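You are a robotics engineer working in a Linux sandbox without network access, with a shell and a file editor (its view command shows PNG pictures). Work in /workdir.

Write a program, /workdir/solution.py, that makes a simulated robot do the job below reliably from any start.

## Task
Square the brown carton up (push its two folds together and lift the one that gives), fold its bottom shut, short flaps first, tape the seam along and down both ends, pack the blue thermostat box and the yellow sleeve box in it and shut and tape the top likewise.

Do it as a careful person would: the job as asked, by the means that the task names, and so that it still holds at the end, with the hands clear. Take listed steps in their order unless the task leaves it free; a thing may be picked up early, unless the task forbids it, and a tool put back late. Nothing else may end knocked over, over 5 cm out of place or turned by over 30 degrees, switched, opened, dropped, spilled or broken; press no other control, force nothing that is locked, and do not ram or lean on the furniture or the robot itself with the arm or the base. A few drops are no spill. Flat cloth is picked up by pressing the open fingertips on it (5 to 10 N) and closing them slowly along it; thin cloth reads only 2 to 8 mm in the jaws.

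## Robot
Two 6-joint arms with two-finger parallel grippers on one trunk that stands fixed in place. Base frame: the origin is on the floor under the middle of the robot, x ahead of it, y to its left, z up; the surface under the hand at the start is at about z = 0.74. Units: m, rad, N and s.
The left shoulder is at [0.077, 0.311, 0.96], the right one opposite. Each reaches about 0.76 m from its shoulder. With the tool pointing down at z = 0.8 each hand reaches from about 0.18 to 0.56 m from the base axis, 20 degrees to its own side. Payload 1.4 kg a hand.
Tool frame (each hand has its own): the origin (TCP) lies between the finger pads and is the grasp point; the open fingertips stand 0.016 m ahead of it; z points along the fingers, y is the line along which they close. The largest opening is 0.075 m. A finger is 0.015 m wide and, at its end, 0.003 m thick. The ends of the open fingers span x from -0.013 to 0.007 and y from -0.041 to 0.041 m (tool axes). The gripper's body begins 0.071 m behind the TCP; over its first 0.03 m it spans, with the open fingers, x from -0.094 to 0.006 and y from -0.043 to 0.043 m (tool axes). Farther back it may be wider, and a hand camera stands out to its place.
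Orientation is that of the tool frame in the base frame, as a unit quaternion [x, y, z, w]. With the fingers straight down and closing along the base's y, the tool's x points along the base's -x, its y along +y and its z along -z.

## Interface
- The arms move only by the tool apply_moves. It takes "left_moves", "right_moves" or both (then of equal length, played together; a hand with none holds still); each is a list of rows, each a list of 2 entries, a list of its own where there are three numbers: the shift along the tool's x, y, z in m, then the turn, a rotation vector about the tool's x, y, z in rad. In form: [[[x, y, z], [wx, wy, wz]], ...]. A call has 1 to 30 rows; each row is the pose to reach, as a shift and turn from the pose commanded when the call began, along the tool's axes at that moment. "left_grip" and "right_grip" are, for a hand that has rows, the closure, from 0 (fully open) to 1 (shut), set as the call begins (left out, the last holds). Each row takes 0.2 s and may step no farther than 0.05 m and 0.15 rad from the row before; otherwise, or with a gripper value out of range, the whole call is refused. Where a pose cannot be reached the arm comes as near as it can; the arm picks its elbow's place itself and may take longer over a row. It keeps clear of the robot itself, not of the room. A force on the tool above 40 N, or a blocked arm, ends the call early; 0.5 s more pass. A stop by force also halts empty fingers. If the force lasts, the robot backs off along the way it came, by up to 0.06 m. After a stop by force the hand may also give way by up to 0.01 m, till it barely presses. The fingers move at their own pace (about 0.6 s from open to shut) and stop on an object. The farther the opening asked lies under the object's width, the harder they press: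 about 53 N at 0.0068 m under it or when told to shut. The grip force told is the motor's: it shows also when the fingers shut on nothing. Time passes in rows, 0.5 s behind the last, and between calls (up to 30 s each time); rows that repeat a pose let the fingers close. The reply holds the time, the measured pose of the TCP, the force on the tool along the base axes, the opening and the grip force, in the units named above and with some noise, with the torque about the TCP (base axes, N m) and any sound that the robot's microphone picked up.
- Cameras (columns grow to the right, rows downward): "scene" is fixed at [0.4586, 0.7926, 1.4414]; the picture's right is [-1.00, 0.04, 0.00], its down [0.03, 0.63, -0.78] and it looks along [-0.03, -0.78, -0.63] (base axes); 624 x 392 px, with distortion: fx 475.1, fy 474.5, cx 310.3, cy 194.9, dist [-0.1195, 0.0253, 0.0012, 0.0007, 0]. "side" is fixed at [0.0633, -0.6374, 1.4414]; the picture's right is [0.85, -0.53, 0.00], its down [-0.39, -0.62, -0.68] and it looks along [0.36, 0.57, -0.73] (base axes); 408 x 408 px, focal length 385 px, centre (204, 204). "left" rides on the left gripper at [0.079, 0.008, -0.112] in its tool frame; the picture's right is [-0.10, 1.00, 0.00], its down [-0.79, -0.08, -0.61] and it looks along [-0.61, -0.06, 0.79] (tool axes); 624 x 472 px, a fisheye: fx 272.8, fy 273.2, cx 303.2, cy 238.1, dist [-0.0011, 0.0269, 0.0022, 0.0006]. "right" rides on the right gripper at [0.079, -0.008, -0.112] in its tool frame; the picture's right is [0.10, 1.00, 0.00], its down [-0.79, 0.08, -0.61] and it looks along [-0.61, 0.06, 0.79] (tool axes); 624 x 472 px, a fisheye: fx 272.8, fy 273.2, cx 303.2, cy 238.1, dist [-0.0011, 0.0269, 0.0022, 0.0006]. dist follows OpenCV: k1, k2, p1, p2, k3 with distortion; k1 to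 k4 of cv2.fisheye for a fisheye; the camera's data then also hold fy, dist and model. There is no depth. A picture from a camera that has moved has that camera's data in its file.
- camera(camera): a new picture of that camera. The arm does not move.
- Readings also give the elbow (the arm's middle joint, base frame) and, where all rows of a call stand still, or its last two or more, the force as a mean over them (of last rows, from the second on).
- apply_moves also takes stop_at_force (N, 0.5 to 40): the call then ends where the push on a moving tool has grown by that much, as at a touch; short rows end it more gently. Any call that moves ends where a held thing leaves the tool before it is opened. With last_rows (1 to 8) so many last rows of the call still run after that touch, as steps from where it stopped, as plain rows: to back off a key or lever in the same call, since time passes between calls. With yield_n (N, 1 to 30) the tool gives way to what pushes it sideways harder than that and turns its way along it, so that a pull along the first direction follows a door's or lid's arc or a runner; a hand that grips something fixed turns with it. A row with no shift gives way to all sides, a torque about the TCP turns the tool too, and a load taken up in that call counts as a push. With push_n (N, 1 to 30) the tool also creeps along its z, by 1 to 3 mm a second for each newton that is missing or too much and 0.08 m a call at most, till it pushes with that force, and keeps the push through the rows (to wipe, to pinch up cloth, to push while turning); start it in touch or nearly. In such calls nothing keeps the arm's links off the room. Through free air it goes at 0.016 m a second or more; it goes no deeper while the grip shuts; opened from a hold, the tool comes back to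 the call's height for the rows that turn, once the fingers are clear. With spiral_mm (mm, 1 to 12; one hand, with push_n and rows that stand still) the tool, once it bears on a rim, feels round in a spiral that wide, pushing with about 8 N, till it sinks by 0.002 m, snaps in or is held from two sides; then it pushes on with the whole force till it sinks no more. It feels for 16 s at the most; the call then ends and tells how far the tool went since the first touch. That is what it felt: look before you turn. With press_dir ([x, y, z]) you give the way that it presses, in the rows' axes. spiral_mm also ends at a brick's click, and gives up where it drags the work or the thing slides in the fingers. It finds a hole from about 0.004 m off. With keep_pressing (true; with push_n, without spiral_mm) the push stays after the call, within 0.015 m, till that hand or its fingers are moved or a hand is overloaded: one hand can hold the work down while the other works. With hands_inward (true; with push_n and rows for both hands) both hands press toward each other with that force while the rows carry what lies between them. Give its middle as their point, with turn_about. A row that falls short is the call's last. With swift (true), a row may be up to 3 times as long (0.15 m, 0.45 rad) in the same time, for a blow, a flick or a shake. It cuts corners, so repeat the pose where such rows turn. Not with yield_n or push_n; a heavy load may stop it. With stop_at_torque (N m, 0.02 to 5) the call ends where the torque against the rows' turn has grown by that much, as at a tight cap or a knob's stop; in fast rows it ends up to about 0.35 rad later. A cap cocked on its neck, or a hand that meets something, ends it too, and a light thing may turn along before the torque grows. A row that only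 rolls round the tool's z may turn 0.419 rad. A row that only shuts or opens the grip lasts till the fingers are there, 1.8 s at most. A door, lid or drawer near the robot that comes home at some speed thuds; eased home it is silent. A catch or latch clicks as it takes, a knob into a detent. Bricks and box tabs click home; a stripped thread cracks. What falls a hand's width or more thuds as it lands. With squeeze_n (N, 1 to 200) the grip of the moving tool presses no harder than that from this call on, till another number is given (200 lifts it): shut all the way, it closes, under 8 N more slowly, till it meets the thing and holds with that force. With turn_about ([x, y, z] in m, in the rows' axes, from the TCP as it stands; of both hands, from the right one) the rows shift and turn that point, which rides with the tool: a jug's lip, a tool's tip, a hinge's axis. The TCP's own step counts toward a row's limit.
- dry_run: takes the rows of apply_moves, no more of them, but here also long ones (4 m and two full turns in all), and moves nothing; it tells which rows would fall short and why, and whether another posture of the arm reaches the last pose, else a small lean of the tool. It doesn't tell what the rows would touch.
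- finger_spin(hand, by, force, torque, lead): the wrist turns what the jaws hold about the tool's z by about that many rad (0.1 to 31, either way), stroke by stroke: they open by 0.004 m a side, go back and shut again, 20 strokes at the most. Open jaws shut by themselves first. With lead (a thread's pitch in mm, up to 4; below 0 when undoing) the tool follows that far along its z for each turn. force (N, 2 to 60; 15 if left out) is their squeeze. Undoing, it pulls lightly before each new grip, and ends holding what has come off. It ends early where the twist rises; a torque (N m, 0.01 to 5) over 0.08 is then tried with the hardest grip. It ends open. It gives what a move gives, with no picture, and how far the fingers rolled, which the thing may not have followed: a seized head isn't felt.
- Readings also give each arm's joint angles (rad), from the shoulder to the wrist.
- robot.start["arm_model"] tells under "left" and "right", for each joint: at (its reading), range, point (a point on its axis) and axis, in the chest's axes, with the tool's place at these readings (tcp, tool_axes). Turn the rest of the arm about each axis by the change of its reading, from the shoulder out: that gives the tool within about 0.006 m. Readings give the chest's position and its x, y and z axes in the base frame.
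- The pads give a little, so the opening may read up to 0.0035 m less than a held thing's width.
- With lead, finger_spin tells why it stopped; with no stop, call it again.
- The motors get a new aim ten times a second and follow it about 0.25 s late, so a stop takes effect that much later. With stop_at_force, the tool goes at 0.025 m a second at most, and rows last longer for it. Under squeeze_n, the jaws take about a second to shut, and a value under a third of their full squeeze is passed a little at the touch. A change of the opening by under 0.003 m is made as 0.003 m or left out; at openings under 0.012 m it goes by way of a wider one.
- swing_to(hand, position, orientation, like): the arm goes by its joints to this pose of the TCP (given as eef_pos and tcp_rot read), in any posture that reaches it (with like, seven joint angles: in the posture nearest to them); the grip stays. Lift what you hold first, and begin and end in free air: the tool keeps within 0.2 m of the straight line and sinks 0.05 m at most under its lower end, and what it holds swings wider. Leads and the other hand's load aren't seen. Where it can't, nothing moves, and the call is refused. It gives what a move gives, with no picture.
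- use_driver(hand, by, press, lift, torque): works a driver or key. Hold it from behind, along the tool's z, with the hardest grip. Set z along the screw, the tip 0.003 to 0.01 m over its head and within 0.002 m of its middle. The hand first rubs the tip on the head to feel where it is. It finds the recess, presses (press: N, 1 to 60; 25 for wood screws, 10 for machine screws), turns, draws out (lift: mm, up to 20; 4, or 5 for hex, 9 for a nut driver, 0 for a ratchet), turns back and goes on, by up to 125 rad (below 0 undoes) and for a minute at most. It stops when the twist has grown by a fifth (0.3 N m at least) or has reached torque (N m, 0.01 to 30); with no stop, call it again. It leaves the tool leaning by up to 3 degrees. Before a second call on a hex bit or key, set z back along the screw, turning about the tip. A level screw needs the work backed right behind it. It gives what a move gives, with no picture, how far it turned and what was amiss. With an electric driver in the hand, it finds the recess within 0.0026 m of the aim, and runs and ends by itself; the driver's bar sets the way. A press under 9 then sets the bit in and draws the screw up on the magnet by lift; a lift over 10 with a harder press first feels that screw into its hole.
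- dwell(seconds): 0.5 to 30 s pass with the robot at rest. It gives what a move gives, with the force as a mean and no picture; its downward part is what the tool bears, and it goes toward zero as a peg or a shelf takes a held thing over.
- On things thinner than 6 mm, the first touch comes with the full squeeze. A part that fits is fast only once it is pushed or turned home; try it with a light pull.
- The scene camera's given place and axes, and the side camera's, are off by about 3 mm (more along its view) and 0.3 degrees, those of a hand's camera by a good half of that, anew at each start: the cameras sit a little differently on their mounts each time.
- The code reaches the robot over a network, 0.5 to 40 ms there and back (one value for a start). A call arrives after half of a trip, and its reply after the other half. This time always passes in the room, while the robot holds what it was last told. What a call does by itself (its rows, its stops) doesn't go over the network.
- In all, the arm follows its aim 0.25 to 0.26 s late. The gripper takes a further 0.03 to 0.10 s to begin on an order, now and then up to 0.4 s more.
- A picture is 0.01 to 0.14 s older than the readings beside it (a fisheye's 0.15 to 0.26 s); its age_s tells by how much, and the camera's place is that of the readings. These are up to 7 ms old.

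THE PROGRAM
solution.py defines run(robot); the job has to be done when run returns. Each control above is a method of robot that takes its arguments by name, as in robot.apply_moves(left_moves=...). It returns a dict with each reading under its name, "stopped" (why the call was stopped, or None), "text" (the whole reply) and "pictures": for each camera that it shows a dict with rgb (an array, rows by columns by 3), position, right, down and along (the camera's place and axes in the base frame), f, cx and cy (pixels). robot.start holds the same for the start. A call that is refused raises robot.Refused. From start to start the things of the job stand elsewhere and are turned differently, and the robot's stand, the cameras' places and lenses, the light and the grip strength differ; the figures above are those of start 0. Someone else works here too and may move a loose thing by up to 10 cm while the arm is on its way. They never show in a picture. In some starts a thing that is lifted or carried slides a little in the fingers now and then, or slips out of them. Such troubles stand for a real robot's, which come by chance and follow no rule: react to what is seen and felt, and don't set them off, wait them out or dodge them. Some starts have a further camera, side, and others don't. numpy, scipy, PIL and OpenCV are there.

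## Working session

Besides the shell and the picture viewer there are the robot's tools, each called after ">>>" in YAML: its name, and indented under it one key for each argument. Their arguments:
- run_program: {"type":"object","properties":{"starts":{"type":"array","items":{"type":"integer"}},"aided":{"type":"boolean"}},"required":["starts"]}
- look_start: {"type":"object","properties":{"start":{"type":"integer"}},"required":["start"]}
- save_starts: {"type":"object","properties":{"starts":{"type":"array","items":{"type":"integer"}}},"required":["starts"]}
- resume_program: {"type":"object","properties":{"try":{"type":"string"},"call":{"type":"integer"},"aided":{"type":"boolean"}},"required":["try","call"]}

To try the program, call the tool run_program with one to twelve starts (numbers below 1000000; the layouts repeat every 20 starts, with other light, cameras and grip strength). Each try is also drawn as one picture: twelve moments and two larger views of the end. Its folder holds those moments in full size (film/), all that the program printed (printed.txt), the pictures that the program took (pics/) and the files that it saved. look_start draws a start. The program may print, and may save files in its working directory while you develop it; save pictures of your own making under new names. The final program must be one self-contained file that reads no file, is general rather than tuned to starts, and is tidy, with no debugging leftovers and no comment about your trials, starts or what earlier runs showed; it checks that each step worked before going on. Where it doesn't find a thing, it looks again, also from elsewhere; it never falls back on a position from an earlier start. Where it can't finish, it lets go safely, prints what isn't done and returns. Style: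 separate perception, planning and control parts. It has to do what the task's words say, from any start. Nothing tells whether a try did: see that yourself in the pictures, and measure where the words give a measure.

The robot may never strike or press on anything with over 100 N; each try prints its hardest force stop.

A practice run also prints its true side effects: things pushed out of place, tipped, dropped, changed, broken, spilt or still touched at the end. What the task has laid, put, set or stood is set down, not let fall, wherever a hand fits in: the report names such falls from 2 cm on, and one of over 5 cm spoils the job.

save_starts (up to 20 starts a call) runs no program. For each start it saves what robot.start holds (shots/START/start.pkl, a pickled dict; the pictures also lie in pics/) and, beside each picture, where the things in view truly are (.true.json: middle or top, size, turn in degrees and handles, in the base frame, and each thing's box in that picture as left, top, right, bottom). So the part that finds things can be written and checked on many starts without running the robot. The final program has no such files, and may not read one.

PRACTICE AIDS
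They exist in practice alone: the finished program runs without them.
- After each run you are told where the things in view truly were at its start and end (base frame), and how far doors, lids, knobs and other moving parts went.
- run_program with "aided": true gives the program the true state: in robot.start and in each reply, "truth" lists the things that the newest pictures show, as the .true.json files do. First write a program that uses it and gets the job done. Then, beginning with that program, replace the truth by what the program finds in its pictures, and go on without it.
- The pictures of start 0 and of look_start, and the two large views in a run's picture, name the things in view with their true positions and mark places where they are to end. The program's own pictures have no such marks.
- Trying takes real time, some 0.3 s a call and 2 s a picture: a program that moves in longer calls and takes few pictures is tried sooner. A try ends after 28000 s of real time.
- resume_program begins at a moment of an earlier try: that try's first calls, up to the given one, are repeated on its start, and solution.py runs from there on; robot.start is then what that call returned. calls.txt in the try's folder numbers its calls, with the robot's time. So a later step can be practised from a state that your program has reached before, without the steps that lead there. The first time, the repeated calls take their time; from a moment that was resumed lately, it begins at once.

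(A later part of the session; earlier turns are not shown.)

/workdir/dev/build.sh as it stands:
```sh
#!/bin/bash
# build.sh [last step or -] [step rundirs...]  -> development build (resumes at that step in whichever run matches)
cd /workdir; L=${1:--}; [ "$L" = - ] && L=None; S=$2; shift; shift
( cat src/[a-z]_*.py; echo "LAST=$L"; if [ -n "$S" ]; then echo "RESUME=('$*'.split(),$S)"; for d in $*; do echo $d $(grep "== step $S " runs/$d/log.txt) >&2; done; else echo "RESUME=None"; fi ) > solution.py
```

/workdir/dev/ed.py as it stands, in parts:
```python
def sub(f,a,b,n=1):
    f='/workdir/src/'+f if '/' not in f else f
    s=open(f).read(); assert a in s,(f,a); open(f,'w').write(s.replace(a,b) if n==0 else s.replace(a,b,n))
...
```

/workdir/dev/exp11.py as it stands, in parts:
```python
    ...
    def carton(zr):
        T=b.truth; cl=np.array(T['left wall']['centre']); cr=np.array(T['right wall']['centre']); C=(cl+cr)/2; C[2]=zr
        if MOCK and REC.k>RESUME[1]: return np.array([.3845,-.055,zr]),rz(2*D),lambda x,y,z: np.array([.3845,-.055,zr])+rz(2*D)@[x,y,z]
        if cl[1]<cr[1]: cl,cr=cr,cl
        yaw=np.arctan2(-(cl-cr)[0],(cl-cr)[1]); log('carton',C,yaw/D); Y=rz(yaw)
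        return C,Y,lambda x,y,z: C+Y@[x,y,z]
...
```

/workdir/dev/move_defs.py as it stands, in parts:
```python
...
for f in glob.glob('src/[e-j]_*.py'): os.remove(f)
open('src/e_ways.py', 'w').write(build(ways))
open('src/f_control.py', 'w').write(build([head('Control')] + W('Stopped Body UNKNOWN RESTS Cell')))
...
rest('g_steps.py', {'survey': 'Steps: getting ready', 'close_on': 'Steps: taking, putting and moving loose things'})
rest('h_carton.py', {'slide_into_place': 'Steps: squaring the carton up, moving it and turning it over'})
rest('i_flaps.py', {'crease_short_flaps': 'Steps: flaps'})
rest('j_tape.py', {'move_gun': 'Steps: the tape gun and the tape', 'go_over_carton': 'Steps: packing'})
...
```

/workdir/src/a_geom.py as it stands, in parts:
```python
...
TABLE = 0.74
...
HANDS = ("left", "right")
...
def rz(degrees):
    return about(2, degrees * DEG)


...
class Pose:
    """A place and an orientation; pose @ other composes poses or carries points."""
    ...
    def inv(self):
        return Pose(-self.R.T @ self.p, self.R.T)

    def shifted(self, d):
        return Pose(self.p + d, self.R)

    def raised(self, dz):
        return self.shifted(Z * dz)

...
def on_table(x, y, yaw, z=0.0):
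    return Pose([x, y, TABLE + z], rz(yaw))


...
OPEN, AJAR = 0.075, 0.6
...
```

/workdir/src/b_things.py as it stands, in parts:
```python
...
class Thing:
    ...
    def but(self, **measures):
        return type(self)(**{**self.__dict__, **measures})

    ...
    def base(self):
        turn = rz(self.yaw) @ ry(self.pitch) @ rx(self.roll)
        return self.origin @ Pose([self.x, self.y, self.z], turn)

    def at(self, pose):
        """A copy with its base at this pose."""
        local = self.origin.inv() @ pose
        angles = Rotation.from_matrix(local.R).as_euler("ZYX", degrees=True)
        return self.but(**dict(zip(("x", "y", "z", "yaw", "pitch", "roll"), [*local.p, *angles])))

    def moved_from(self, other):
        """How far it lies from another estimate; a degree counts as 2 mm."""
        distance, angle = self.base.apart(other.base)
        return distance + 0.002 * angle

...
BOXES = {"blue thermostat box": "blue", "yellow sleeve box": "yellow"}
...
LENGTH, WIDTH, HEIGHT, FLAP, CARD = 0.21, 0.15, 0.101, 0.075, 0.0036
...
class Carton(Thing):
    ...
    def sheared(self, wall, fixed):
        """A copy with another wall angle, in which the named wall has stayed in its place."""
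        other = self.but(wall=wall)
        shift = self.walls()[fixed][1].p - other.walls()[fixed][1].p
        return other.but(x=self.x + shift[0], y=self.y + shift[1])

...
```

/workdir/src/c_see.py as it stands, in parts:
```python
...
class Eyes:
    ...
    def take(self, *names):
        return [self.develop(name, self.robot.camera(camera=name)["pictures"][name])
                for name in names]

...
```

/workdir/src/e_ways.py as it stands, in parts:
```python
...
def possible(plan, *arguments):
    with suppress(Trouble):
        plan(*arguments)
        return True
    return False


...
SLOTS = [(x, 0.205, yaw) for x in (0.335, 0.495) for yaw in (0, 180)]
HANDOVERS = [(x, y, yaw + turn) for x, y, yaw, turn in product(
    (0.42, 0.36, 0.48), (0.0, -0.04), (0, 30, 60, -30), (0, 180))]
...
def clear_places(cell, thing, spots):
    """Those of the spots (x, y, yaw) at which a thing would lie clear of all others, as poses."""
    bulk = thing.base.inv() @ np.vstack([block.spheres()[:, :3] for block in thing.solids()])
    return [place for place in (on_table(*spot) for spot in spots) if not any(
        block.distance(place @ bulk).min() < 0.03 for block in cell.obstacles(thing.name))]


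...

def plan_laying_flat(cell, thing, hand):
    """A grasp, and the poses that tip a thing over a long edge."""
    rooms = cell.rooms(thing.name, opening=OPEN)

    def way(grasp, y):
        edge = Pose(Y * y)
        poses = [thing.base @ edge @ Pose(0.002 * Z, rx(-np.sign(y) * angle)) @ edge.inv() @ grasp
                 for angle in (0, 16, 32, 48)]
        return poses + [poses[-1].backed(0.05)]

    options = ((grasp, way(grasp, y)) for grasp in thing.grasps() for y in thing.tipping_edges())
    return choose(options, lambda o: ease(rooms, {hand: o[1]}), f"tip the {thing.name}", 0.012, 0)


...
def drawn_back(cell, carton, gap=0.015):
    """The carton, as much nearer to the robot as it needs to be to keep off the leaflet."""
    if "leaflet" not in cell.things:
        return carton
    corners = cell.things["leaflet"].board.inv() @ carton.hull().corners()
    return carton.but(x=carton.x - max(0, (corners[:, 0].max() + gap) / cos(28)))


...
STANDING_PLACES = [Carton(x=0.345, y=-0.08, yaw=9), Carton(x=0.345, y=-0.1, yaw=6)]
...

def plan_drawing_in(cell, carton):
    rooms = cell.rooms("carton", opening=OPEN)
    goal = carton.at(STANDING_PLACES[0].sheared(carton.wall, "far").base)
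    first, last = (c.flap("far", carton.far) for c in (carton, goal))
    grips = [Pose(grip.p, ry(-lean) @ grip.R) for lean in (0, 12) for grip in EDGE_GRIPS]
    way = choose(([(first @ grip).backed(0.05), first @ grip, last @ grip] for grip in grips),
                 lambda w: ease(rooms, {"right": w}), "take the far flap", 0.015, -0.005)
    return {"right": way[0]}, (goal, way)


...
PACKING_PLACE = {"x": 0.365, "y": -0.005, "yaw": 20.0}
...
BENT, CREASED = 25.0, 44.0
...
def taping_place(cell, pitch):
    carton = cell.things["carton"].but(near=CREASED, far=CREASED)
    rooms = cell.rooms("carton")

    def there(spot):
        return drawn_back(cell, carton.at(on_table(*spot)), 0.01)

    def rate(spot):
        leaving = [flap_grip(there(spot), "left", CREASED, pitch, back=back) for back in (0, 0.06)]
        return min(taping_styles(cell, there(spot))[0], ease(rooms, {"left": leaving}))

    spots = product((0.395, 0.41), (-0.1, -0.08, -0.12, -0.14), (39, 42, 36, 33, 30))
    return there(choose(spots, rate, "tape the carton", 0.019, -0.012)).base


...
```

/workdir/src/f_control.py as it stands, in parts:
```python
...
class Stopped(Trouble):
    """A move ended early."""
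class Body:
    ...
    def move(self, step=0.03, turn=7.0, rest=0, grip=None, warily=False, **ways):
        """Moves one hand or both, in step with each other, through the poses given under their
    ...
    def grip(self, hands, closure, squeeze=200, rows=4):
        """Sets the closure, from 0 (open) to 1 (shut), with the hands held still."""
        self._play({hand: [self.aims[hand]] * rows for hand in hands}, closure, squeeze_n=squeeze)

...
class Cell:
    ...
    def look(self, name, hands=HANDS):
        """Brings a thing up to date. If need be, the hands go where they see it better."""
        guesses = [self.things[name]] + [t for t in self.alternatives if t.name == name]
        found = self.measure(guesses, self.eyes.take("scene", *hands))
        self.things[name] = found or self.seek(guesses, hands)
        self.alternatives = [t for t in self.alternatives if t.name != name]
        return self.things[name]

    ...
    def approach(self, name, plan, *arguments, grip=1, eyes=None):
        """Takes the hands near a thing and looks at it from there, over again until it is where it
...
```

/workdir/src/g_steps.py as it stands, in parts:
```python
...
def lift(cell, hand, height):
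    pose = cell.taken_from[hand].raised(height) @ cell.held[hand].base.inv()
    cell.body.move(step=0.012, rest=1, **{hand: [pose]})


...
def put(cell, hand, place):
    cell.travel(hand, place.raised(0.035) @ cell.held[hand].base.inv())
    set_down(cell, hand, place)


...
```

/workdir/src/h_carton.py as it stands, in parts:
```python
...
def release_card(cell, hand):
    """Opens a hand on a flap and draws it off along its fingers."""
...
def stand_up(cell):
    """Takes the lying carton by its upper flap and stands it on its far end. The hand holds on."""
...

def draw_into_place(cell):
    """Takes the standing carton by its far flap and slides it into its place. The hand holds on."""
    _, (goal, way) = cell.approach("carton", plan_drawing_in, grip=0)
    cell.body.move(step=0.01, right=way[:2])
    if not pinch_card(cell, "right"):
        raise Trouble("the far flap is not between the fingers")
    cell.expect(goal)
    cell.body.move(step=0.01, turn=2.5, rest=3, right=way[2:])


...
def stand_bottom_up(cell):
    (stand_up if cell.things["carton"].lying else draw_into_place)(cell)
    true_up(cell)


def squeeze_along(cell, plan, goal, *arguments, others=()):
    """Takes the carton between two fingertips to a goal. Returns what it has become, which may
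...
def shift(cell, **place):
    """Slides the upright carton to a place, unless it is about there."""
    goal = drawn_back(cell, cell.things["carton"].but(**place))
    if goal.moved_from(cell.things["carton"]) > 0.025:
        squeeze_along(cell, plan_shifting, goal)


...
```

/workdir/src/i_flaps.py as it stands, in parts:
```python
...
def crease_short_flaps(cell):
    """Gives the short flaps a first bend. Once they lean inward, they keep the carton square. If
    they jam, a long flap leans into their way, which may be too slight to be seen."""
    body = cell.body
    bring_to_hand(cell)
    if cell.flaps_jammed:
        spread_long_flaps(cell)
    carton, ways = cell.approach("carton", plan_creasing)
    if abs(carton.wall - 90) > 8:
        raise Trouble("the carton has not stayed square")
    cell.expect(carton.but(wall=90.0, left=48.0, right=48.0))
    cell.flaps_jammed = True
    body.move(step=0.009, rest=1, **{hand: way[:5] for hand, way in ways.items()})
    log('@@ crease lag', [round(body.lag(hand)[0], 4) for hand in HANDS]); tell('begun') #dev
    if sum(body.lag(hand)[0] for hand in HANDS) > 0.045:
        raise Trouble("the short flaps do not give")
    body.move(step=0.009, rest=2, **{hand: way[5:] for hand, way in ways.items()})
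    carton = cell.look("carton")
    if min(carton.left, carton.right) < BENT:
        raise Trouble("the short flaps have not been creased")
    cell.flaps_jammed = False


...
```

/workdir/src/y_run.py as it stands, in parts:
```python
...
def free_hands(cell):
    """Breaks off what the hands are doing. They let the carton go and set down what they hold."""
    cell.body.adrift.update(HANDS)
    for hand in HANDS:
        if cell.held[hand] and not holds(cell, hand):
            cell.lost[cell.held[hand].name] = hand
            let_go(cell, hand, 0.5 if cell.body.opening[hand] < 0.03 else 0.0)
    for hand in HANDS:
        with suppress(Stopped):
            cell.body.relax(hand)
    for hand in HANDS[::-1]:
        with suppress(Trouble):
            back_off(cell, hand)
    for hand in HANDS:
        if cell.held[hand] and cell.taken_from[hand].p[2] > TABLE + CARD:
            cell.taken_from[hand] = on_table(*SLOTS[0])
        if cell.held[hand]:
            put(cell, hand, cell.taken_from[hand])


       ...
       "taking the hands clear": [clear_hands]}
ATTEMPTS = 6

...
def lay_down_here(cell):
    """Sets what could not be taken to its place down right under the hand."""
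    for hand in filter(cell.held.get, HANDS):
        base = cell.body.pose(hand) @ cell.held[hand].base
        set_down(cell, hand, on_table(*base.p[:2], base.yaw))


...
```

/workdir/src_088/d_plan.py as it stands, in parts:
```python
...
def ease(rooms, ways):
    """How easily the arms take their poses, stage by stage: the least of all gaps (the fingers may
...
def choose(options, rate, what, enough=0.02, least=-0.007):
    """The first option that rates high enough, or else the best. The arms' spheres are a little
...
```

```bash
cd /workdir && awk '/== step 6/,/== step 7/' runs/118_start4018/log.txt | cut -c1-200 | head -70
```

```text
== step 6 stand_bottom_up at call 113 t=177 real=161
choose stand the carton up  0.022
 [114] t=185 r [ 0.287 -0.129  0.894] e[-1.  0. -0.] 0.4d F[0. 1. 2.] w0.075
# [116] fit21 carton q=0.94 sc39/44 ri80/83 x=0.422 y=-0.138 yaw=-2 wall=65 sd2.8  n[0 1 0] f[ 0  0 -1] l[-1  1 -1] r[0 1 0] | lw=66
choose stand the carton up  0.022
 [117] t=186 r [ 0.287 -0.129  0.894] e[-1.  0. -0.] 0.4d F[1. 0. 2.] w0.075
 [118] t=187 r [ 0.326 -0.135  0.892] e[-3. -3. -2.] 0.8d F[-4. -2.  1.] w0.075
 [119] t=188 r [ 0.336 -0.131  0.932] e[8. 1. 8.] 2.5d F[ 2.  1. -1.] w0.003
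 [120] t=190 r [ 0.336 -0.131  0.932] e[8. 1. 8.] 2.5d F[ 2.  0. -2.] w0.003
 [121] t=196 r [ 0.374 -0.04   1.002] e[-3. -0.  1.] 1.1d F[-5. -4. -1.] w0.003
 [122] t=198 r [ 0.41  -0.032  0.985] e[-2.  1.  6.] 1.3d F[-4. -4.  6.] w0.003
 [123] t=199 r [ 0.409 -0.032  0.986] e[-1.  0.  1.] 0.3d F[-6. -4.  1.] w0.003
T [124] stood [0.266, -0.048, 0.876] -82.0 93 bbf=6 btf=4 lw=73 rw=73
choose square the carton (-80, 35) 0.021
 [125] t=202 l [0.288 0.124 0.906] e[-2.  1.  1.] 0.5d F[2. 1. 0.] w0.000
# [128] fit22 carton q=0.86 sc38/38 le106/126 ri84/101 x=0.337 y=-0.060 yaw=8 near=-1 left=-2 far=4 right=5 sway=4 wall=73 sd1.9  n[-1  1 -6] f[-2 -1 -8] l[-1  0 -4] r[ -1   0 -11] | bbf=6 btf=4 lw=73
choose square the carton (-80, 35) 0.02
 [129] t=207 l [0.272 0.023 0.906] e[-3.  1. -2.] 0.5d F[ 0.  1. -2.] w0.000
T [130] pushed 96 [0.268, -0.105, 0.878] -82.0 93 bbf=6 btf=4 lw=95 rw=95
 [131] t=210 l [0.28  0.101 0.905] e[ 0. -1. -2.] 0.5d F[ 0. -2. -3.] w0.000
# [134] fit23 carton q=0.88 sc48/48 le101/120 ri126/143 x=0.336 y=-0.071 yaw=8 near=-0 left=-3 far=5 right=7 sway=4 wall=82 sd1.8  n[-1  2 -7] f[-1 -1 -8] l[-1  0 -4] r[ -1   1 -11] | bbf=6 btf=4 lw=8
 [135] t=213 l [0.274 0.015 0.906] e[-4.  2. -2.] 0.5d F[-3.  4. -0.] w0.000
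T [136] pushed 100 [0.271, -0.115, 0.878] -82.0 93 bbf=6 btf=4 lw=99 rw=99
 [137] t=216 l [0.279 0.102 0.906] e[ 0.  0. -1.] 0.5d F[ 0. -2. -3.] w0.000
# [140] fit24 carton q=0.89 sc47/47 le103/120 ri126/143 x=0.336 y=-0.071 yaw=8 near=-0 left=-4 far=6 right=7 sway=4 wall=82 sd1.8  n[-1  1 -7] f[-1 -1 -8] l[-1  0 -4] r[ -2   0 -11] | bbf=6 btf=4 lw=8
 [141] t=221 l [ 0.278 -0.002  0.904] e[-4.  2. -4.] 0.9d F[-2.  4.  0.] w0.000
T [142] pushed 108 [0.279, -0.135, 0.878] -82.0 93 bbf=6 btf=4 lw=107 rw=107
 [143] t=224 l [0.278 0.101 0.906] e[-0. -0. -1.] 0.3d F[-1. -2. -2.] w0.000
# [146] fit25 carton q=0.91 sc46/46 le104/119 ri128/142 x=0.336 y=-0.071 yaw=8 near=-0 left=-4 far=6 right=7 sway=4 wall=82 sd1.8  n[-1  1 -7] f[-1 -1 -8] l[-2  0 -4] r[ -1   1 -11] | bbf=6 btf=4 lw=8
 [147] t=229 l [ 0.286 -0.017  0.904] e[-5.  1. -4.] 1.1d F[-4.  3.  0.] w0.000
T [148] pushed 116 [0.289, -0.153, 0.878] -82.0 93 bbf=6 btf=4 lw=116 rw=116
 [149] t=233 l [0.278 0.104 0.907] e[ 0.  2. -0.] 0.3d F[-2. -1. -2.] w0.000
# [152] fit26 carton q=0.90 sc46/46 le100/117 ri127/142 x=0.336 y=-0.071 yaw=8 near=-1 left=-3 far=6 right=7 sway=4 wall=82 sd1.8  n[-2  1 -6] f[-1 -1 -8] l[-2  0 -4] r[ -1   0 -11] | bbf=5 btf=4 lw=8
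 [153] t=234 r [ 0.408 -0.032  0.987] e[-0. -0.  1.] 0.1d F[-7. -4. -2.] w0.030
 [154] t=236 r [ 0.414 -0.064  1.035] e[ 3. -0. -2.] 0.3d F[-2.  0. -2.] w0.030
T [155] free [0.257, -0.078, 0.866] -80.0 90 lw=82 rw=82
!! retry the carton does not stay square
 [156] t=237 l [0.277 0.105 0.907] e[-1.  1.  0.] 0.2d F[ 2. -1. -1.] w0.000
 [157] t=238 r [ 0.414 -0.063  1.036] e[-0.  0.  0.] 0.1d F[1. 0. 1.] w0.030
choose take the far flap  0.018
 [158] t=245 r [ 0.412 -0.06   1.014] e[-0.  1. -1.] 0.5d F[-4. -1. -2.] w0.075
 [159] t=246 r [ 0.412 -0.06   1.013] e[-1.  1. -1.] 0.5d F[4. 2. 1.] w0.075
# [161] fit27 carton q=0.88 sc39/39 ri133/156 x=0.330 y=-0.075 yaw=10 near=0 left=-0 far=-1 right=7 sway=2 wall=83 sd2.8  n[-2  0  1] f[-2  1 -3] l[-2  1 -1] r[-2  0 -1] | lw=82
choose take the far flap  0.025
 [162] t=253 r [ 0.403 -0.064  1.018] e[-0. -2.  1.] 1.1d F[4. 2. 4.] w0.075
 [163] t=254 r [ 0.403 -0.064  1.018] e[-0. -2.  1.] 0.9d F[4. 1. 1.] w0.075
 [164] t=256 r [ 0.406 -0.038  0.977] e[-1. -3.  4.] 0.3d F[1. 0. 1.] w0.075
 [165] t=258 r [ 0.406 -0.039  0.975] e[-1. -3.  2.] 0.6d F[-5. -3. -0.] w0.003
 [166] t=260 r [ 0.417 -0.036  0.974] e[-4. -3.  1.] 0.7d F[-6. -2.  1.] w0.003
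choose square the carton (-80, 35) 0.038
 [167] t=261 l [0.272 0.088 0.906] e[-2.  1.  1.] 0.5d F[2. 0. 1.] w0.000
# [170] fit28 carton q=0.93 sc50/50 le95/109 ri122/129 x=0.353 y=-0.069 yaw=9 near=-0 left=-2 far=8 right=4 sway=-0 wall=82 sd1.8  n[-1  1 -1] f[-1  0 -1] l[-1  0 -1] r[ 0  0 -2] | bbf=9 lw=82
choose square the carton (-80, 35) 0.039
 [171] t=265 l [0.284 0.024 0.902] e[ 1.  1. -2.] 0.7d F[-4.  2.  1.] w0.000
T [172] pushed 96 [0.281, -0.105, 0.866] -81.0 90 bbf=9 lw=95 rw=95
 [173] t=267 l [0.289 0.102 0.903] e[ 3. -1. -1.] 0.9d F[ 2. -2. -1.] w0.000
# [176] fit29 carton q=0.89 sc44/44 le98/116 ri129/144 x=0.356 y=-0.084 yaw=9 near=-0 left=-0 far=8 right=3 sway=-0 wall=94 sd1.7  n[ 0  3 -1] f[ 0  1 -1] l[ 0  1 -2] r[ 0  2 -1] | bbf=9 lw=95
 [177] t=269 r [ 0.418 -0.037  0.976] e[ 1. -1.  2.] 0.2d F[1. 1. 0.] w0.030
 [178] t=271 r [ 0.416 -0.067  1.025] e[ 2. -1.  1.] 1.0d F[-6. -1. -3.] w0.030
T [179] free [0.278, -0.103, 0.866] -78.0 90 lw=90 rw=90
== step 7 crease_short_flaps at call 179 t=271 real=282
```

```bash
cd /workdir && awk '/== step 3/,/== step 4/' runs/118_start4014/log.txt | cut -c1-170 | head -36; cat src/d_plan.py | sed -n 1,110p
```

```text
== step 3 clear_the_table at call 39 t=72 real=54
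choose move the yellow sleeve box  0.015
choose move the yellow sleeve box  0.015
 [40] t=77 l [0.517 0.091 0.839] e[2. 2. 2.] 0.9d F[-8.  4.  0.] w0.075
# [42] fit8 yellow q=0.90 sc2/7 le64/66 x=0.516 y=0.082 yaw=-89 sd2.4 err [-1.  1.  0.] yaw -0.9 tilt 0
choose move the yellow sleeve box  0.015
 [43] t=81 l [0.514 0.082 0.77 ] e[-1. -0.  1.] 0.3d F[ 1. -0.  2.] w0.075
 [44] t=84 l [0.515 0.082 0.77 ] e[-2.  0.  0.] 0.4d F[ 1. -1.  3.] w0.052
 [45] t=86 l [0.516 0.083 0.802] e[-2.  1. -4.] 0.4d F[ 8. -3. -2.] w0.052
 [46] t=90 l [0.495 0.206 0.804] e[-2.  1. -2.] 0.6d F[-2.  1. -2.] w0.052
# [47] fit9 yellow q=0.94 le51/54 x=0.007 y=0.000 z=0.034 yaw=180 pitch=-14 sd1.1 err [-1.  4. -5.] yaw -0.4 tilt 1
 [48] t=92 l [0.494 0.205 0.777] e[-1.  0.  1.] 0.5d F[-4.  1. -0.] w0.052
 [49] t=92 l [0.494 0.204 0.776] e[-1. -1.  0.] 0.2d F[-4.  1.  1.] w0.052
 [50] t=94 l [0.494 0.205 0.776] e[-1.  0.  0.] 0.1d F[-1.  0.  0.] w0.075
 [51] t=96 l [0.486 0.203 0.841] e[-0. -1. -4.] 0.5d F[-0. -0. -2.] w0.075
# [53] fit10 yellow q=0.97 sc9/11 le66/66 x=0.494 y=0.203 yaw=-1 sd2.4 err [-2.  1.  0.] yaw -0.8 tilt 0
 [54] t=100 r [ 0.271 -0.47   0.999] e[ 1.  0. -1.] 0.5d F[-2.  2. -2.] w0.075
choose move the blue thermostat box  0.015
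choose move the blue thermostat box  0.015
 [55] t=104 l [ 0.471 -0.086  0.834] e[-2. -1.  1.] 0.5d F[-1.  2.  1.] w0.075
# [57] fit11 blue t q=0.74 sc2/10 le38/44 x=0.551 y=-0.033 yaw=-19 sd2.7 err [-2.  2.  0.] yaw 0.2 tilt 0
!! retry the arms have no room to move the blue thermostat box
 [58] t=105 l [ 0.47  -0.086  0.832] e[-2.  1. -2.] 0.3d F[-2.  2. -1.] w0.075
 [59] t=106 r [ 0.271 -0.47   0.999] e[ 0.  0. -0.] 0.2d F[ 3. -1.  0.] w0.075
choose move the blue thermostat box  0.015
choose move the blue thermostat box  0.015
 [60] t=112 l [0.271 0.469 1.   ] e[ 1. -0. -1.] 0.7d F[4. 2. 2.] w0.075
 [61] t=117 r [ 0.535 -0.03   0.834] e[-0. -2. -0.] 0.7d F[-6. -4.  0.] w0.075
# [63] fit12 blue t q=1.00 sc15/15 ri68/68 x=0.551 y=-0.036 yaw=-20 sd2.3 err [-2. -1.  0.] yaw -0.6 tilt 0
choose move the blue thermostat box  0.015
 [64] t=121 r [ 0.551 -0.034  0.771] e[0. 2. 2.] 1.0d F[-3. -2.  2.] w0.075
 [65] t=124 r [ 0.551 -0.034  0.77 ] e[1. 2. 1.] 1.0d F[1. 0. 1.] w0.053
 [66] t=126 r [ 0.55  -0.033  0.801] e[-3.  2. -6.] 0.6d F[ 0. -1. -5.] w0.053
 [67] t=128 r [ 0.479 -0.001  0.802] e[-5. -2. -5.] 1.1d F[ 5.  3. -5.] w0.053
# [68] fit13 blue t q=0.98 ri62/63 x=0.014 y=-0.001 z=0.025 yaw=180 pitch=-31 sd1.1 err [ 1. -1.  1.] yaw -0.6 tilt 1
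 [69] t=130 r [0.478 0.002 0.771] e[-5. -1. -2.] 1.0d F[-1. -2. -1.] w0.053


# ---------------------------------------------------------------------------------------------
# Planning
# ---------------------------------------------------------------------------------------------

WANTED_GAP = 0.025
MAST_ZONE = MAST.grown(0.018)
HAND_SPHERES = len(hand_spheres(0))


class Room:
    """What one arm has to keep clear of: the table, the robot, blocks and the other arm, which is
    given as its room and its joint angles."""

    def __init__(self, arm, tool_spheres, blocks, other=None):
        self.arm, self.tool_spheres, self.blocks, self.other = arm, tool_spheres, blocks, other

    def true_and_reckoned(self, q):
        """The arm's spheres as it truly stands with its load, and as the robot reckons them."""
        return (self.arm.spheres(q, self.tool_spheres),
                IDEAL[self.arm.hand].spheres(q, self.tool_spheres[:HAND_SPHERES]))

    def gap(self, q, table=TABLE):
        """The least distance to anything, for arrays of joint angles."""
        true, reckoned = own = self.true_and_reckoned(q)
        gaps = [(true[0][..., 2] - true[1]).min(axis=-1) - table]
        for (centres, radii), blocks in zip(own, (self.blocks + [SHELF], [SHELF, MAST_ZONE])):
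            gaps += [(block.distance(centres) - radii).min(axis=-1) for block in blocks]
        centres, radii = reckoned[0][..., -HAND_SPHERES:, :], reckoned[1][-HAND_SPHERES:]
        gaps += [(block.distance(centres) - radii).min(axis=-1) for block in SHOULDERS]
        if self.other:
            gaps.append(gap_between(own, self.other[0].true_and_reckoned(self.other[1])))
        return np.min(gaps, axis=0)

    def gap_to(self, q, other, other_q):
        return gap_between(self.true_and_reckoned(q), other.true_and_reckoned(other_q))


def gap_between(one_arm, other_arm):
    gaps = []
    for (a, a_radii), (b, b_radii) in zip(one_arm, other_arm):
        squares = ((a ** 2).sum(axis=-1)[..., None] + (b ** 2).sum(axis=-1)[..., None, :]
                   - 2 * a @ np.swapaxes(b, -1, -2))
        apart = np.sqrt(np.maximum(squares, 0)) - a_radii[:, None] - b_radii
        gaps.append(apart.min(axis=(-1, -2)))
    return np.minimum(*gaps)


def ease(rooms, ways):
    """How easily the arms take their poses, stage by stage: the least of all gaps (the fingers may
    touch the table) and of the joints' margins, counted as gaps."""
    q = {hand: np.array([rooms[hand].arm.joints(pose) for pose in ways[hand]]) for hand in ways}
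    margin = min(rooms[hand].arm.margin(q[hand]).min() for hand in ways)
    worst = min(np.interp(margin, (-1, -0.12, 0.05, 1), (-0.03, 0, 0.005, 0.1)),
                *[rooms[hand].gap(q[hand], TABLE - 0.025).min() for hand in ways])
    if len(ways) == 2:
        worst = min(worst, rooms["left"].gap_to(q["left"], rooms["right"], q["right"]).min())
    return worst


def choose(options, rate, what, enough=0.02, least=-0.007):
    """The first option that rates high enough, or else the best. The arms' spheres are a little
    larger than the arms, so a slight overlap will do at a pinch."""
    best, best_rating = None, least
    for option in options:
        rating = rate(option)
        if rating > best_rating:
            best, best_rating = option, rating
        if rating >= enough:
            break
    if best is None:
        raise Trouble(f"the arms have no room to {what}")
    log("choose", what, best if isinstance(best, tuple) and np.isscalar(best[0]) else "", round(best_rating, 3)) #dev
    return best


def sample_routes(knots, count):
    """Evenly spread joint angles (routes, count, 6) along routes (routes, knots, 6)."""
    legs = np.abs(np.diff(knots, axis=1)).max(axis=-1) + 1e-6
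    marks = np.cumsum(legs, axis=1) - legs
    along = np.linspace(0, 1, count)[None] * legs.sum(axis=1)[:, None]
    shares = np.clip((along[:, :, None] - marks[:, None]) / legs[:, None], 0, 1)
    return knots[:, :1] + shares @ np.diff(knots, axis=1)


Route = namedtuple("Route", "lack length knots")


class RouteSearch:
    """A random search for joint-space knots from a start to a goal."""

    def __init__(self, room, start, goal):
        self.room, self.rng = room, np.random.default_rng(0)
        self.ends = [(q, room.gap(q) - 0.003) for q in (start, goal)]
        self.best = self.direct = self._rated(np.array([start, goal]))

    def _lacks(self, knots, count):
        """By how much each route falls short of the gap that it should keep."""
        q, needed = sample_routes(knots, count), WANTED_GAP
        for end, gap in self.ends:
            needed = np.minimum(needed, gap + 0.03 * np.abs(q - end).max(axis=-1))
        return (needed - self.room.gap(q)).max(axis=1, initial=0)

    def _lengths(self, knots):
        """How far the joints turn and, above all, how far the hand and its load travel."""
        tcp, tool = self.room.arm.links(sample_routes(knots, 12))[3]
        places = tcp + tool @ self.room.tool_spheres[:, :3].mean(axis=0)
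        return sum(np.linalg.norm(np.diff(way, axis=1), axis=-1).sum(axis=1)
                   for way in (knots, 10 * places))
```

View /workdir/v/a.png

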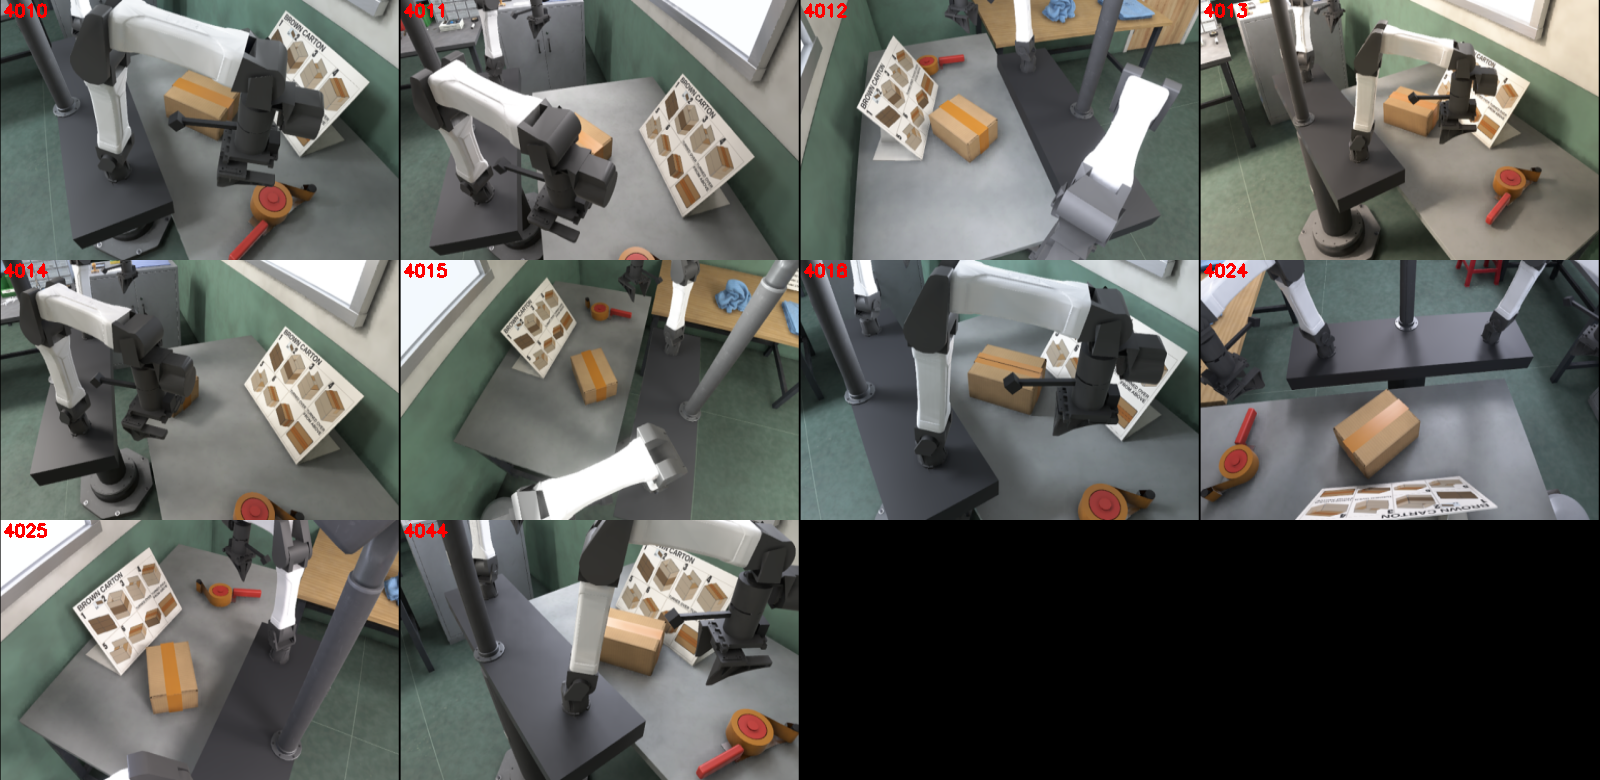

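```bash
cd /workdir && python3 - <<'E'
exec(open('dev/ed.py').read())
sub('e_ways.py','''def plan_laying_flat(cell, thing, hand):''','''def spare_place(cell, hand):
    """Where a hand puts its thing back. A box that had no clear place on the table gets one."""
    held, back, rooms = cell.held[hand], cell.taken_from[hand], cell.rooms(opening=OPEN)
    if held.name not in BOXES:
        return back
    spot = (*back.p[:2], back.yaw) if back.p[2] < TABLE + CARD else SLOTS[0]
    return choose(clear_places(cell, held, [spot, *SLOTS, *HANDOVERS]) + [on_table(*spot)],
                  lambda place: ease(rooms, {hand: [place.raised(0.035) @ held.base.inv()]}),
                  f"put the {held.name} down", 0.005, -1)


def plan_laying_flat(cell, thing, hand):''')
sub('y_run.py','''    for hand in HANDS:
        if cell.held[hand] and cell.taken_from[hand].p[2] > TABLE + CARD:
            cell.taken_from[hand] = on_table(*SLOTS[0])
        if cell.held[hand]:
            put(cell, hand, cell.taken_from[hand])
''','''    for hand in filter(cell.held.get, HANDS):
        put(cell, hand, spare_place(cell, hand))
''')
sub('y_run.py','ATTEMPTS = 6','ATTEMPTS = 8')
sub('i_flaps.py',"for hand in HANDS) > 0.045:","for hand in HANDS) > 0.05:")
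E
sed -n 1,110p src/b_things.py; cat dev/inject.py; grep "== step 11" runs/118_start40{24,11}/log.txt
```

```text
# ---------------------------------------------------------------------------------------------
# The things of the job, as sets of blocks with a few named measures
# ---------------------------------------------------------------------------------------------

class Thing:
    """Something on the table or, with the tool's pose as its origin, in a hand.

    Its measures are attributes; but() gives a changed copy. blocks() are the parts that have its
    colour, solids() all that an arm could run into. 'doubts' tells which measures may have changed
    since it was last seen, and by about how much; 'play' tells the same while it is in a hand.
    """

    origin = Pose(Z * TABLE)
    x = y = z = yaw = pitch = roll = 0.0
    doubts = {"x": 0.02, "y": 0.02, "yaw": 8}

    def __init__(self, **measures):
        self.__dict__.update(measures)

    def but(self, **measures):
        return type(self)(**{**self.__dict__, **measures})

    @property
    def base(self):
        turn = rz(self.yaw) @ ry(self.pitch) @ rx(self.roll)
        return self.origin @ Pose([self.x, self.y, self.z], turn)

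    def at(self, pose):
        """A copy with its base at this pose."""
        local = self.origin.inv() @ pose
        angles = Rotation.from_matrix(local.R).as_euler("ZYX", degrees=True)
        return self.but(**dict(zip(("x", "y", "z", "yaw", "pitch", "roll"), [*local.p, *angles])))

    def moved_from(self, other):
        """How far it lies from another estimate; a degree counts as 2 mm."""
        distance, angle = self.base.apart(other.base)
        return distance + 0.002 * angle

    def fallen(self):
        """The ways in which it may lie after a fall."""
        return [self]

    def solids(self):
        return self.blocks()

    def probes(self):
        """Points in its base frame, and whether they show its colour (1) or not (-1)."""
        blocks = self.blocks()
        areas = np.array([np.sort(block.half)[1:].prod() for block in blocks])
        rng = np.random.default_rng(0)
        points = [block.pose @ (block.half * 0.95 * np.sin(rng.uniform(-1.6, 1.6, (count, 3))))
                  for block, count in zip(blocks, np.ceil(70 * areas / areas.sum()).astype(int))]
        points = self.base.inv() @ np.vstack(points)
        return points, np.ones(len(points))


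BOXES = {"blue thermostat box": "blue", "yellow sleeve box": "yellow"}
BOX_SIZE = np.array([0.135, 0.054, 0.04])


class Box(Thing):
    """One of the boxes to pack, with x along it. After a fall it may lie propped on something."""

    on_side = tumbled = False
    squeeze, weight, centre = 24, 2.0, Z * BOX_SIZE[2] / 2
    play = {"x": 0.012, "y": 0.002, "z": 0.008, "yaw": 2, "pitch": 10}

    @property
    def size(self):
        return BOX_SIZE[[0, 2, 1]] if self.on_side else BOX_SIZE

    @property
    def thickness(self):
        return self.size[1]

    def fallen(self):
        return [self.but(on_side=on_side, tumbled=True) for on_side in (False, True)]

    def blocks(self):
        return [Block(self.base @ Pose(Z * self.size[2] / 2), self.size)]

    def solids(self):
        above = Block(self.base @ Pose(Z * self.size[2] * 1.5), self.size)
        return self.blocks() + [above] * self.tumbled

    def grasps(self, tilts=(0, -15, 15, -30, 30, -45, -55), shifts=(0, -0.025, 0.025)):
        """The tool's poses across it, the plainest first."""
        styles = sorted(product((0, 180), tilts, shifts),
                        key=lambda style: abs(style[1]) + 1300 * abs(style[2]))
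        return [Pose(R=rz(turn)) @ Pose([shift, 0, self.size[2] - 0.011], ry(tilt) @ DOWN)
                for turn, tilt, shift in styles]

    def tipping_edges(self):
        """The y of the edges over which it can be laid flat."""
        return self.thickness / 2, -self.thickness / 2


HANDLE, HANDLE_SIZE = np.array([-0.0888, -0.017, 0.029]), np.array([0.13, 0.0215, 0.032])
ROLL = np.array([0.0353, 0.0093, 0.029])
ROLLER = np.array([0.1415, -0.05, 0.029])
HUB_RADIUS = 0.0365


class Gun(Thing):
    """The tape gun, with x from the handle to the nose. It is known by its red. It lies on its side
    plate unless a fall has left it 'rolled' onto an edge or onto its other side."""

    name, colour, rolled = "tape gun", "red", 0

# ---- fault injection (practice only)
_I = dict(cell=None, rng=None, n=dict(box=0, gun=0, card=0))
HAZARD, MOST = dict(box=0.01, gun=0.0008, card=0.012), dict(box=2, gun=1, card=2)
_ci = Cell.__init__
def _init(s, robot):
    _ci(s, robot); _I['cell'] = s; _I['rng'] = np.random.default_rng(int(abs(sum(robot.start['pictures']['scene']['position'])) * 1e4))
Cell.__init__ = _init
_pl = Body._play
def _play(s, rows, closure, **options):
    c = _I['cell']
    for h in rows:
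        kind = ('gun' if c.held[h].name == 'tape gun' else 'box') if c.held[h] else 'card' if h in c.engaged and s.closure[h] == 1 else None
        if kind and s.opening[h] > 0.0012 and closure is None and len(rows) == 1 and s.aims[h].apart(rows[h][-1])[0] > 0.015 and _I['n'][kind] < MOST[kind]:
            k = _I['rng'].geometric(HAZARD[kind])
            if k < len(rows[h]):
                _I['n'][kind] += 1; _pl(s, {h: rows[h][:k]}, None); log('!! INJECT', kind, h, s.pose(h).p)
                for cl in (0.0 if kind == 'box' else 0.5 if kind == 'gun' else 0.8, 1.0):
                    with suppress(Stopped): _pl(s, {h: [s.aims[h].backed(0.045 * (kind == 'card') * (cl < 1))] * 4}, cl)
                raise Stopped('injected slip')
    return _pl(s, rows, closure, **options)
Body._play = _play
runs/118_start4024/log.txt:== step 11 pack at call 294 t=507 real=590
runs/118_start4011/log.txt:== step 11 pack at call 292 t=514 real=596
```

```bash
cd /workdir && cat > src/x_exp.py <<'E'

_pack = pack
def pack(cell):
    if not hasattr(cell, 'propped'):
        cell.propped = True; name = "blue thermostat box"
        shift(cell, **PACKING_PLACE)
        take(cell, "left", name, plan_packing); lift(cell, "left", 0.07)
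        s = np.sign(cell.taken_from['left'].p[0] - cell.things["yellow sleeve box"].x)
        pose = cell.taken_from['left'].shifted([-s * 0.045, -0.02, 0.047]) @ Pose(R=rz(-20 * s)) @ cell.held['left'].base.inv()
        cell.body.move(left=[pose], rest=2)
        with suppress(Stopped): cell.body.grip(["left"], 0.0)
        cell.body.move(left=[pose.raised(0.08)]); cell.body.grip(["left"], 1.0)
        raise Stopped("injected")
    _pack(cell)
E
dev/build.sh 12 11 118_start4011
```

```text
118_start4011 == step 11 pack at call 292 t=514 real=596
```

>>> resume_program:
  try: "118_start4011"
  call: 292
  aided: true

```text
start 4011: the program ran to its end; ended at 592 s after 59 calls; force stops 0; side effects: blue thermostat box was let fall 2 cm into its place; picture: runs/119_start4011/film.png
truly, at the start (base frame, m): brown carton middle [0.465, -0.143, 0.742], turned -101.0 degrees; blue thermostat box middle [0.558, 0.046, 0.76], turned -148.0 degrees; brown carton inside top [0.422, -0.134, 0.818], turned -101.0 degrees; yellow sleeve box middle [0.498, 0.218, 0.76], turned 41.0 degrees; brown carton front bottom flap middle [0.378, -0.126, 0.742], turned to 0.0 degrees (shut 90.0, open 0.0); brown carton left bottom flap middle [0.388, -0.097, 0.748], turned to 0.0 degrees (shut 90.0, open 0.0); brown carton back bottom flap middle [0.35, -0.273, 0.751], turned to 0.0 degrees (shut 90.0, open 0.0); brown carton left wall middle [0.471, -0.113, 0.748], turned to 2.0 degrees (shut 90.0, open 0.0); brown carton back wall middle [0.437, -0.29, 0.751], turned to 178.0 degrees (shut 90.0, open 0.0); brown carton right bottom flap middle [0.348, -0.303, 0.744], turned to -0.0 degrees (shut 90.0, open 0.0); brown carton right wall middle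 [0.431, -0.32, 0.744], turned to 2.0 degrees (shut 90.0, open 0.0); brown carton front top flap middle [0.553, -0.159, 0.742], turned to 0.0 degrees (shut 90.0, open 0.0); brown carton left top flap middle [0.554, -0.129, 0.748], turned to 0.0 degrees (shut 90.0, open 0.0); brown carton back top flap middle [0.524, -0.307, 0.751], turned to 0.0 degrees (shut 90.0, open 0.0); brown carton right top flap middle [0.515, -0.335, 0.744], turned to -0.0 degrees (shut 90.0, open 0.0); leaflet middle [0.769, -0.25, 0.873], turned -90.0 degrees
truly, at the end (base frame, m): brown carton middle [0.435, 0.02, 0.792], turned -70.0 degrees; blue thermostat box middle [0.373, 0.183, 0.783], turned -159.0 degrees; yellow sleeve box middle [0.494, 0.203, 0.76], turned 1.0 degrees; red tape gun middle [0.432, -0.593, 0.769], turned 11.0 degrees; brown carton left top flap middle [0.326, 0.094, 0.877], turned to 0.2 degrees (shut 90.0, open 0.0); brown carton right top flap middle [0.399, -0.106, 0.877], turned to 1.0 degrees (shut 90.0, open 0.0); brown carton left wall middle [0.326, 0.094, 0.792], turned to 89.6 degrees (shut 90.0, open 0.0); brown carton right wall middle [0.399, -0.107, 0.792], turned to 89.6 degrees (shut 90.0, open 0.0)
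truly, parts that move: brown carton front bottom flap turns from 90 (shut) to 0 (open) degrees: 0 at the start, 0 to 90.3 on the way, 90.2 at the end; brown carton left bottom flap turns from 90 (shut) to 0 (open) degrees: 0 at the start, 0 to 102.6 on the way, 89.9 at the end; brown carton back bottom flap turns from 90 (shut) to 0 (open) degrees: 0 at the start, -24.4 to 90.3 on the way, 90.2 at the end; brown carton left wall turns from 90 (shut) to 0 (open) degrees: 2 at the start, 2 to 132.3 on the way, 89.6 at the end; brown carton back wall turns from 90 (shut) to 0 (open) degrees: 178 at the start, 47.7 to 178 on the way, 90.4 at the end; brown carton right bottom flap turns from 90 (shut) to 0 (open) degrees: -0 at the start, -0 to 98.3 on the way, 89.9 at the end; brown carton right wall turns from 90 (shut) to 0 (open) degrees: 2 at the start, 2 to 132.3 on the way, 89.6 at the end; brown carton front top flap turns from 90 (shut) to 0 (open) degrees: 0 at the start, -0.8 to 4.1 on the way, -0.6 at the end
failed in pack Trouble('the arms have no room to take the carton between them')
```

```bash
cd /workdir && cut -c1-170 runs/119_start4011/log.txt | head -50
```

```text
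== step 11 pack at call 293 t=0 real=492
choose take the blue thermostat box  0.015
 [294] t=519 l [0.332 0.206 0.84 ] e[ 1. -0.  1.] 0.5d F[1. 1. 2.] w0.075
# [296] fit1 blue t q=1.00 sc0/0 le67/67 x=0.332 y=0.206 yaw=-0 sd2.5 err [-0.  3.  0.] yaw -0.3 tilt 0
choose take the blue thermostat box  0.014
 [297] t=523 l [0.332 0.206 0.771] e[0. 0. 2.] 0.2d F[-1.  0.  3.] w0.075
 [298] t=526 l [0.332 0.206 0.771] e[0. 0. 2.] 0.1d F[-1.  0.  2.] w0.053
 [299] t=528 l [0.332 0.204 0.837] e[ 1. -1. -3.] 0.4d F[ 0.  0. -6.] w0.053
 [300] t=530 l [0.377 0.187 0.816] e[ 1.  2. -1.] 0.5d F[-4.  1. -2.] w0.053
 [301] t=532 l [0.377 0.187 0.815] e[ 2.  2. -2.] 0.8d F[ 3. -1. -0.] w0.075
 [302] t=533 l [0.376 0.185 0.895] e[-0. -1. -2.] 0.1d F[-2.  2. -3.] w0.075
 [303] t=535 l [0.376 0.184 0.896] e[-0. -1. -2.] 0.1d F[-1. -0. -1.] w0.000
!! retry injected
 [304] t=536 l [0.376 0.185 0.895] e[-0. -0. -2.] 0.2d F[-2.  0. -2.] w0.038
 [305] t=537 l [0.377 0.185 0.895] e[ 1. -0. -0.] 0.1d F[-3.  1.  1.] w0.038
 [306] t=538 r [ 0.419 -0.15   0.838] e[1. 0. 1.] 0.1d F[-5.  1.  1.] w0.000
 [307] t=544 l [ 0.364 -0.008  0.981] e[-0. -1.  1.] 0.3d F[-4.  4. -2.] w0.066
# [310] fit2 carton q=0.92 sc8/8 le69/74 ri80/88 x=0.364 y=-0.005 yaw=20 near=2 left=0 far=-1 right=0 sd2.0  f[2 1 0] n[1 2 0] l[2 2 0] r[2 2 0] | bbf=90 fbf=90 lbf=90 lw
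inside [-0.662]
 [312] t=548 l [0.396 0.289 0.904] e[ 1. -1. -1.] 0.4d F[ 5. -0.  1.] w0.066
# [315] fit3 blue t q=0.69 le27/39 sc0/0 si0/0 x=0.377 y=0.181 yaw=12 sd3.2 err [  4.  -2. -23.] yaw -8.6 tilt 19
!! retry the arms have no room to take the carton between them
 [316] t=549 l [0.397 0.289 0.904] e[ 2.  0. -0.] 0.1d F[0. 1. 2.] w0.066
 [317] t=550 r [ 0.42  -0.149  0.839] e[1. 0. 1.] 0.3d F[-6.  1.  1.] w0.000
!! retry the arms have no room to take the carton between them
 [318] t=551 l [0.397 0.289 0.903] e[ 0.  0. -1.] 0.1d F[-5. -1. -0.] w0.066
 [319] t=552 r [ 0.421 -0.149  0.84 ] e[0. 0. 1.] 0.1d F[-4. -0.  0.] w0.000
!! retry the arms have no room to take the carton between them
 [320] t=553 l [0.397 0.289 0.903] e[0. 0. 0.] 0.2d F[-4. -0. -1.] w0.066
 [321] t=554 r [ 0.421 -0.149  0.84 ] e[-0.  0.  0.] 0.1d F[-4.  1.  0.] w0.000
!! retry the arms have no room to take the carton between them
 [322] t=555 l [0.397 0.289 0.903] e[0. 0. 0.] 0.2d F[-3.  0.  0.] w0.066
 [323] t=556 r [ 0.421 -0.149  0.84 ] e[-0.  0.  0.] 0.1d F[-4.  0. -0.] w0.000
!! retry the arms have no room to take the carton between them
 [324] t=557 l [0.397 0.289 0.903] e[0. 0. 0.] 0.2d F[-4. -0. -1.] w0.066
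 [325] t=558 r [ 0.421 -0.149  0.84 ] e[-0.  0.  0.] 0.1d F[-4. -1.  0.] w0.000
!! retry the arms have no room to take the carton between them
 [326] t=559 l [0.397 0.289 0.903] e[0. 0. 0.] 0.2d F[-4. -0. -0.] w0.066
 [327] t=560 r [ 0.421 -0.149  0.84 ] e[-0.  0.  0.] 0.1d F[-4.  0. -0.] w0.000
!! retry the arms have no room to take the carton between them
!! Trouble('the arms have no room to take the carton between them') 
 [328] t=561 l [0.397 0.289 0.903] e[0. 0. 0.] 0.2d F[-4.  0. -1.] w0.066
 [329] t=562 r [ 0.421 -0.149  0.84 ] e[-0.  0.  0.] 0.1d F[-4.  0.  0.] w0.000
 [330] t=563 l [0.397 0.289 0.903] e[0. 0. 0.] 0.2d F[-3.  0.  0.] w0.066
 [331] t=564 r [ 0.421 -0.149  0.84 ] e[-0.  0.  0.] 0.1d F[-4.  1.  0.] w0.000
choose move the tape gun  0.041
 [332] t=569 r [ 0.389 -0.65   0.833] e[1. 0. 1.] 0.3d F[-3.  7.  0.] w0.075
# [334] fit4 tape g q=1.00 sc4/4 ri75/75 x=0.449 y=-0.588 yaw=34 sd2.3 err [1. 3. 0.] yaw 0.3 tilt 0 handle [1. 2. 0.]
choose move the tape gun  0.041
 [335] t=573 r [ 0.405 -0.638  0.767] e[-0. -0.  1.] 0.3d F[-0. -0.  2.] w0.075
```

```bash
cd /workdir && python3 - <<'E'
exec(open('dev/ed.py').read())
sub('e_ways.py','def plan_drawing_in(cell, carton):','def plan_drawing_in(cell, carton, place):')
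sub('e_ways.py','goal = carton.at(STANDING_PLACES[0].sheared(carton.wall, "far").base)','goal = carton.at(place.sheared(carton.wall, "far").base)')
sub('h_carton.py','''def draw_into_place(cell):
    """Takes the standing carton by its far flap and slides it into its place. The hand holds on."""
    _, (goal, way) = cell.approach("carton", plan_drawing_in, grip=0)''','''def draw_into_place(cell, place):
    """Takes the standing carton by its far flap and slides it to a place. The hand holds on."""
    _, (goal, way) = cell.approach("carton", plan_drawing_in, place, grip=0)''')
sub('h_carton.py','''    (stand_up if cell.things["carton"].lying else draw_into_place)(cell)
''','''    if cell.things["carton"].lying:
        stand_up(cell)
    else:
        draw_into_place(cell, STANDING_PLACES[0])
''')
sub('h_carton.py','''    goal = drawn_back(cell, cell.things["carton"].but(**place))
    if goal.moved_from(cell.things["carton"]) > 0.025:
        squeeze_along(cell, plan_shifting, goal)
''','''    carton = cell.things["carton"]
    goal = drawn_back(cell, carton.but(**place))
    if goal.moved_from(carton) < 0.025:
        return
    if carton.far > BENT or possible(plan_shifting, cell, carton, goal):
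        squeeze_along(cell, plan_shifting, goal)
    else:
        draw_into_place(cell, goal)
        release_card(cell, "right")
        cell.look("carton")
''')
E
dev/build.sh 13 11 118_start4011
```

```text
118_start4011 == step 11 pack at call 292 t=514 real=596
```

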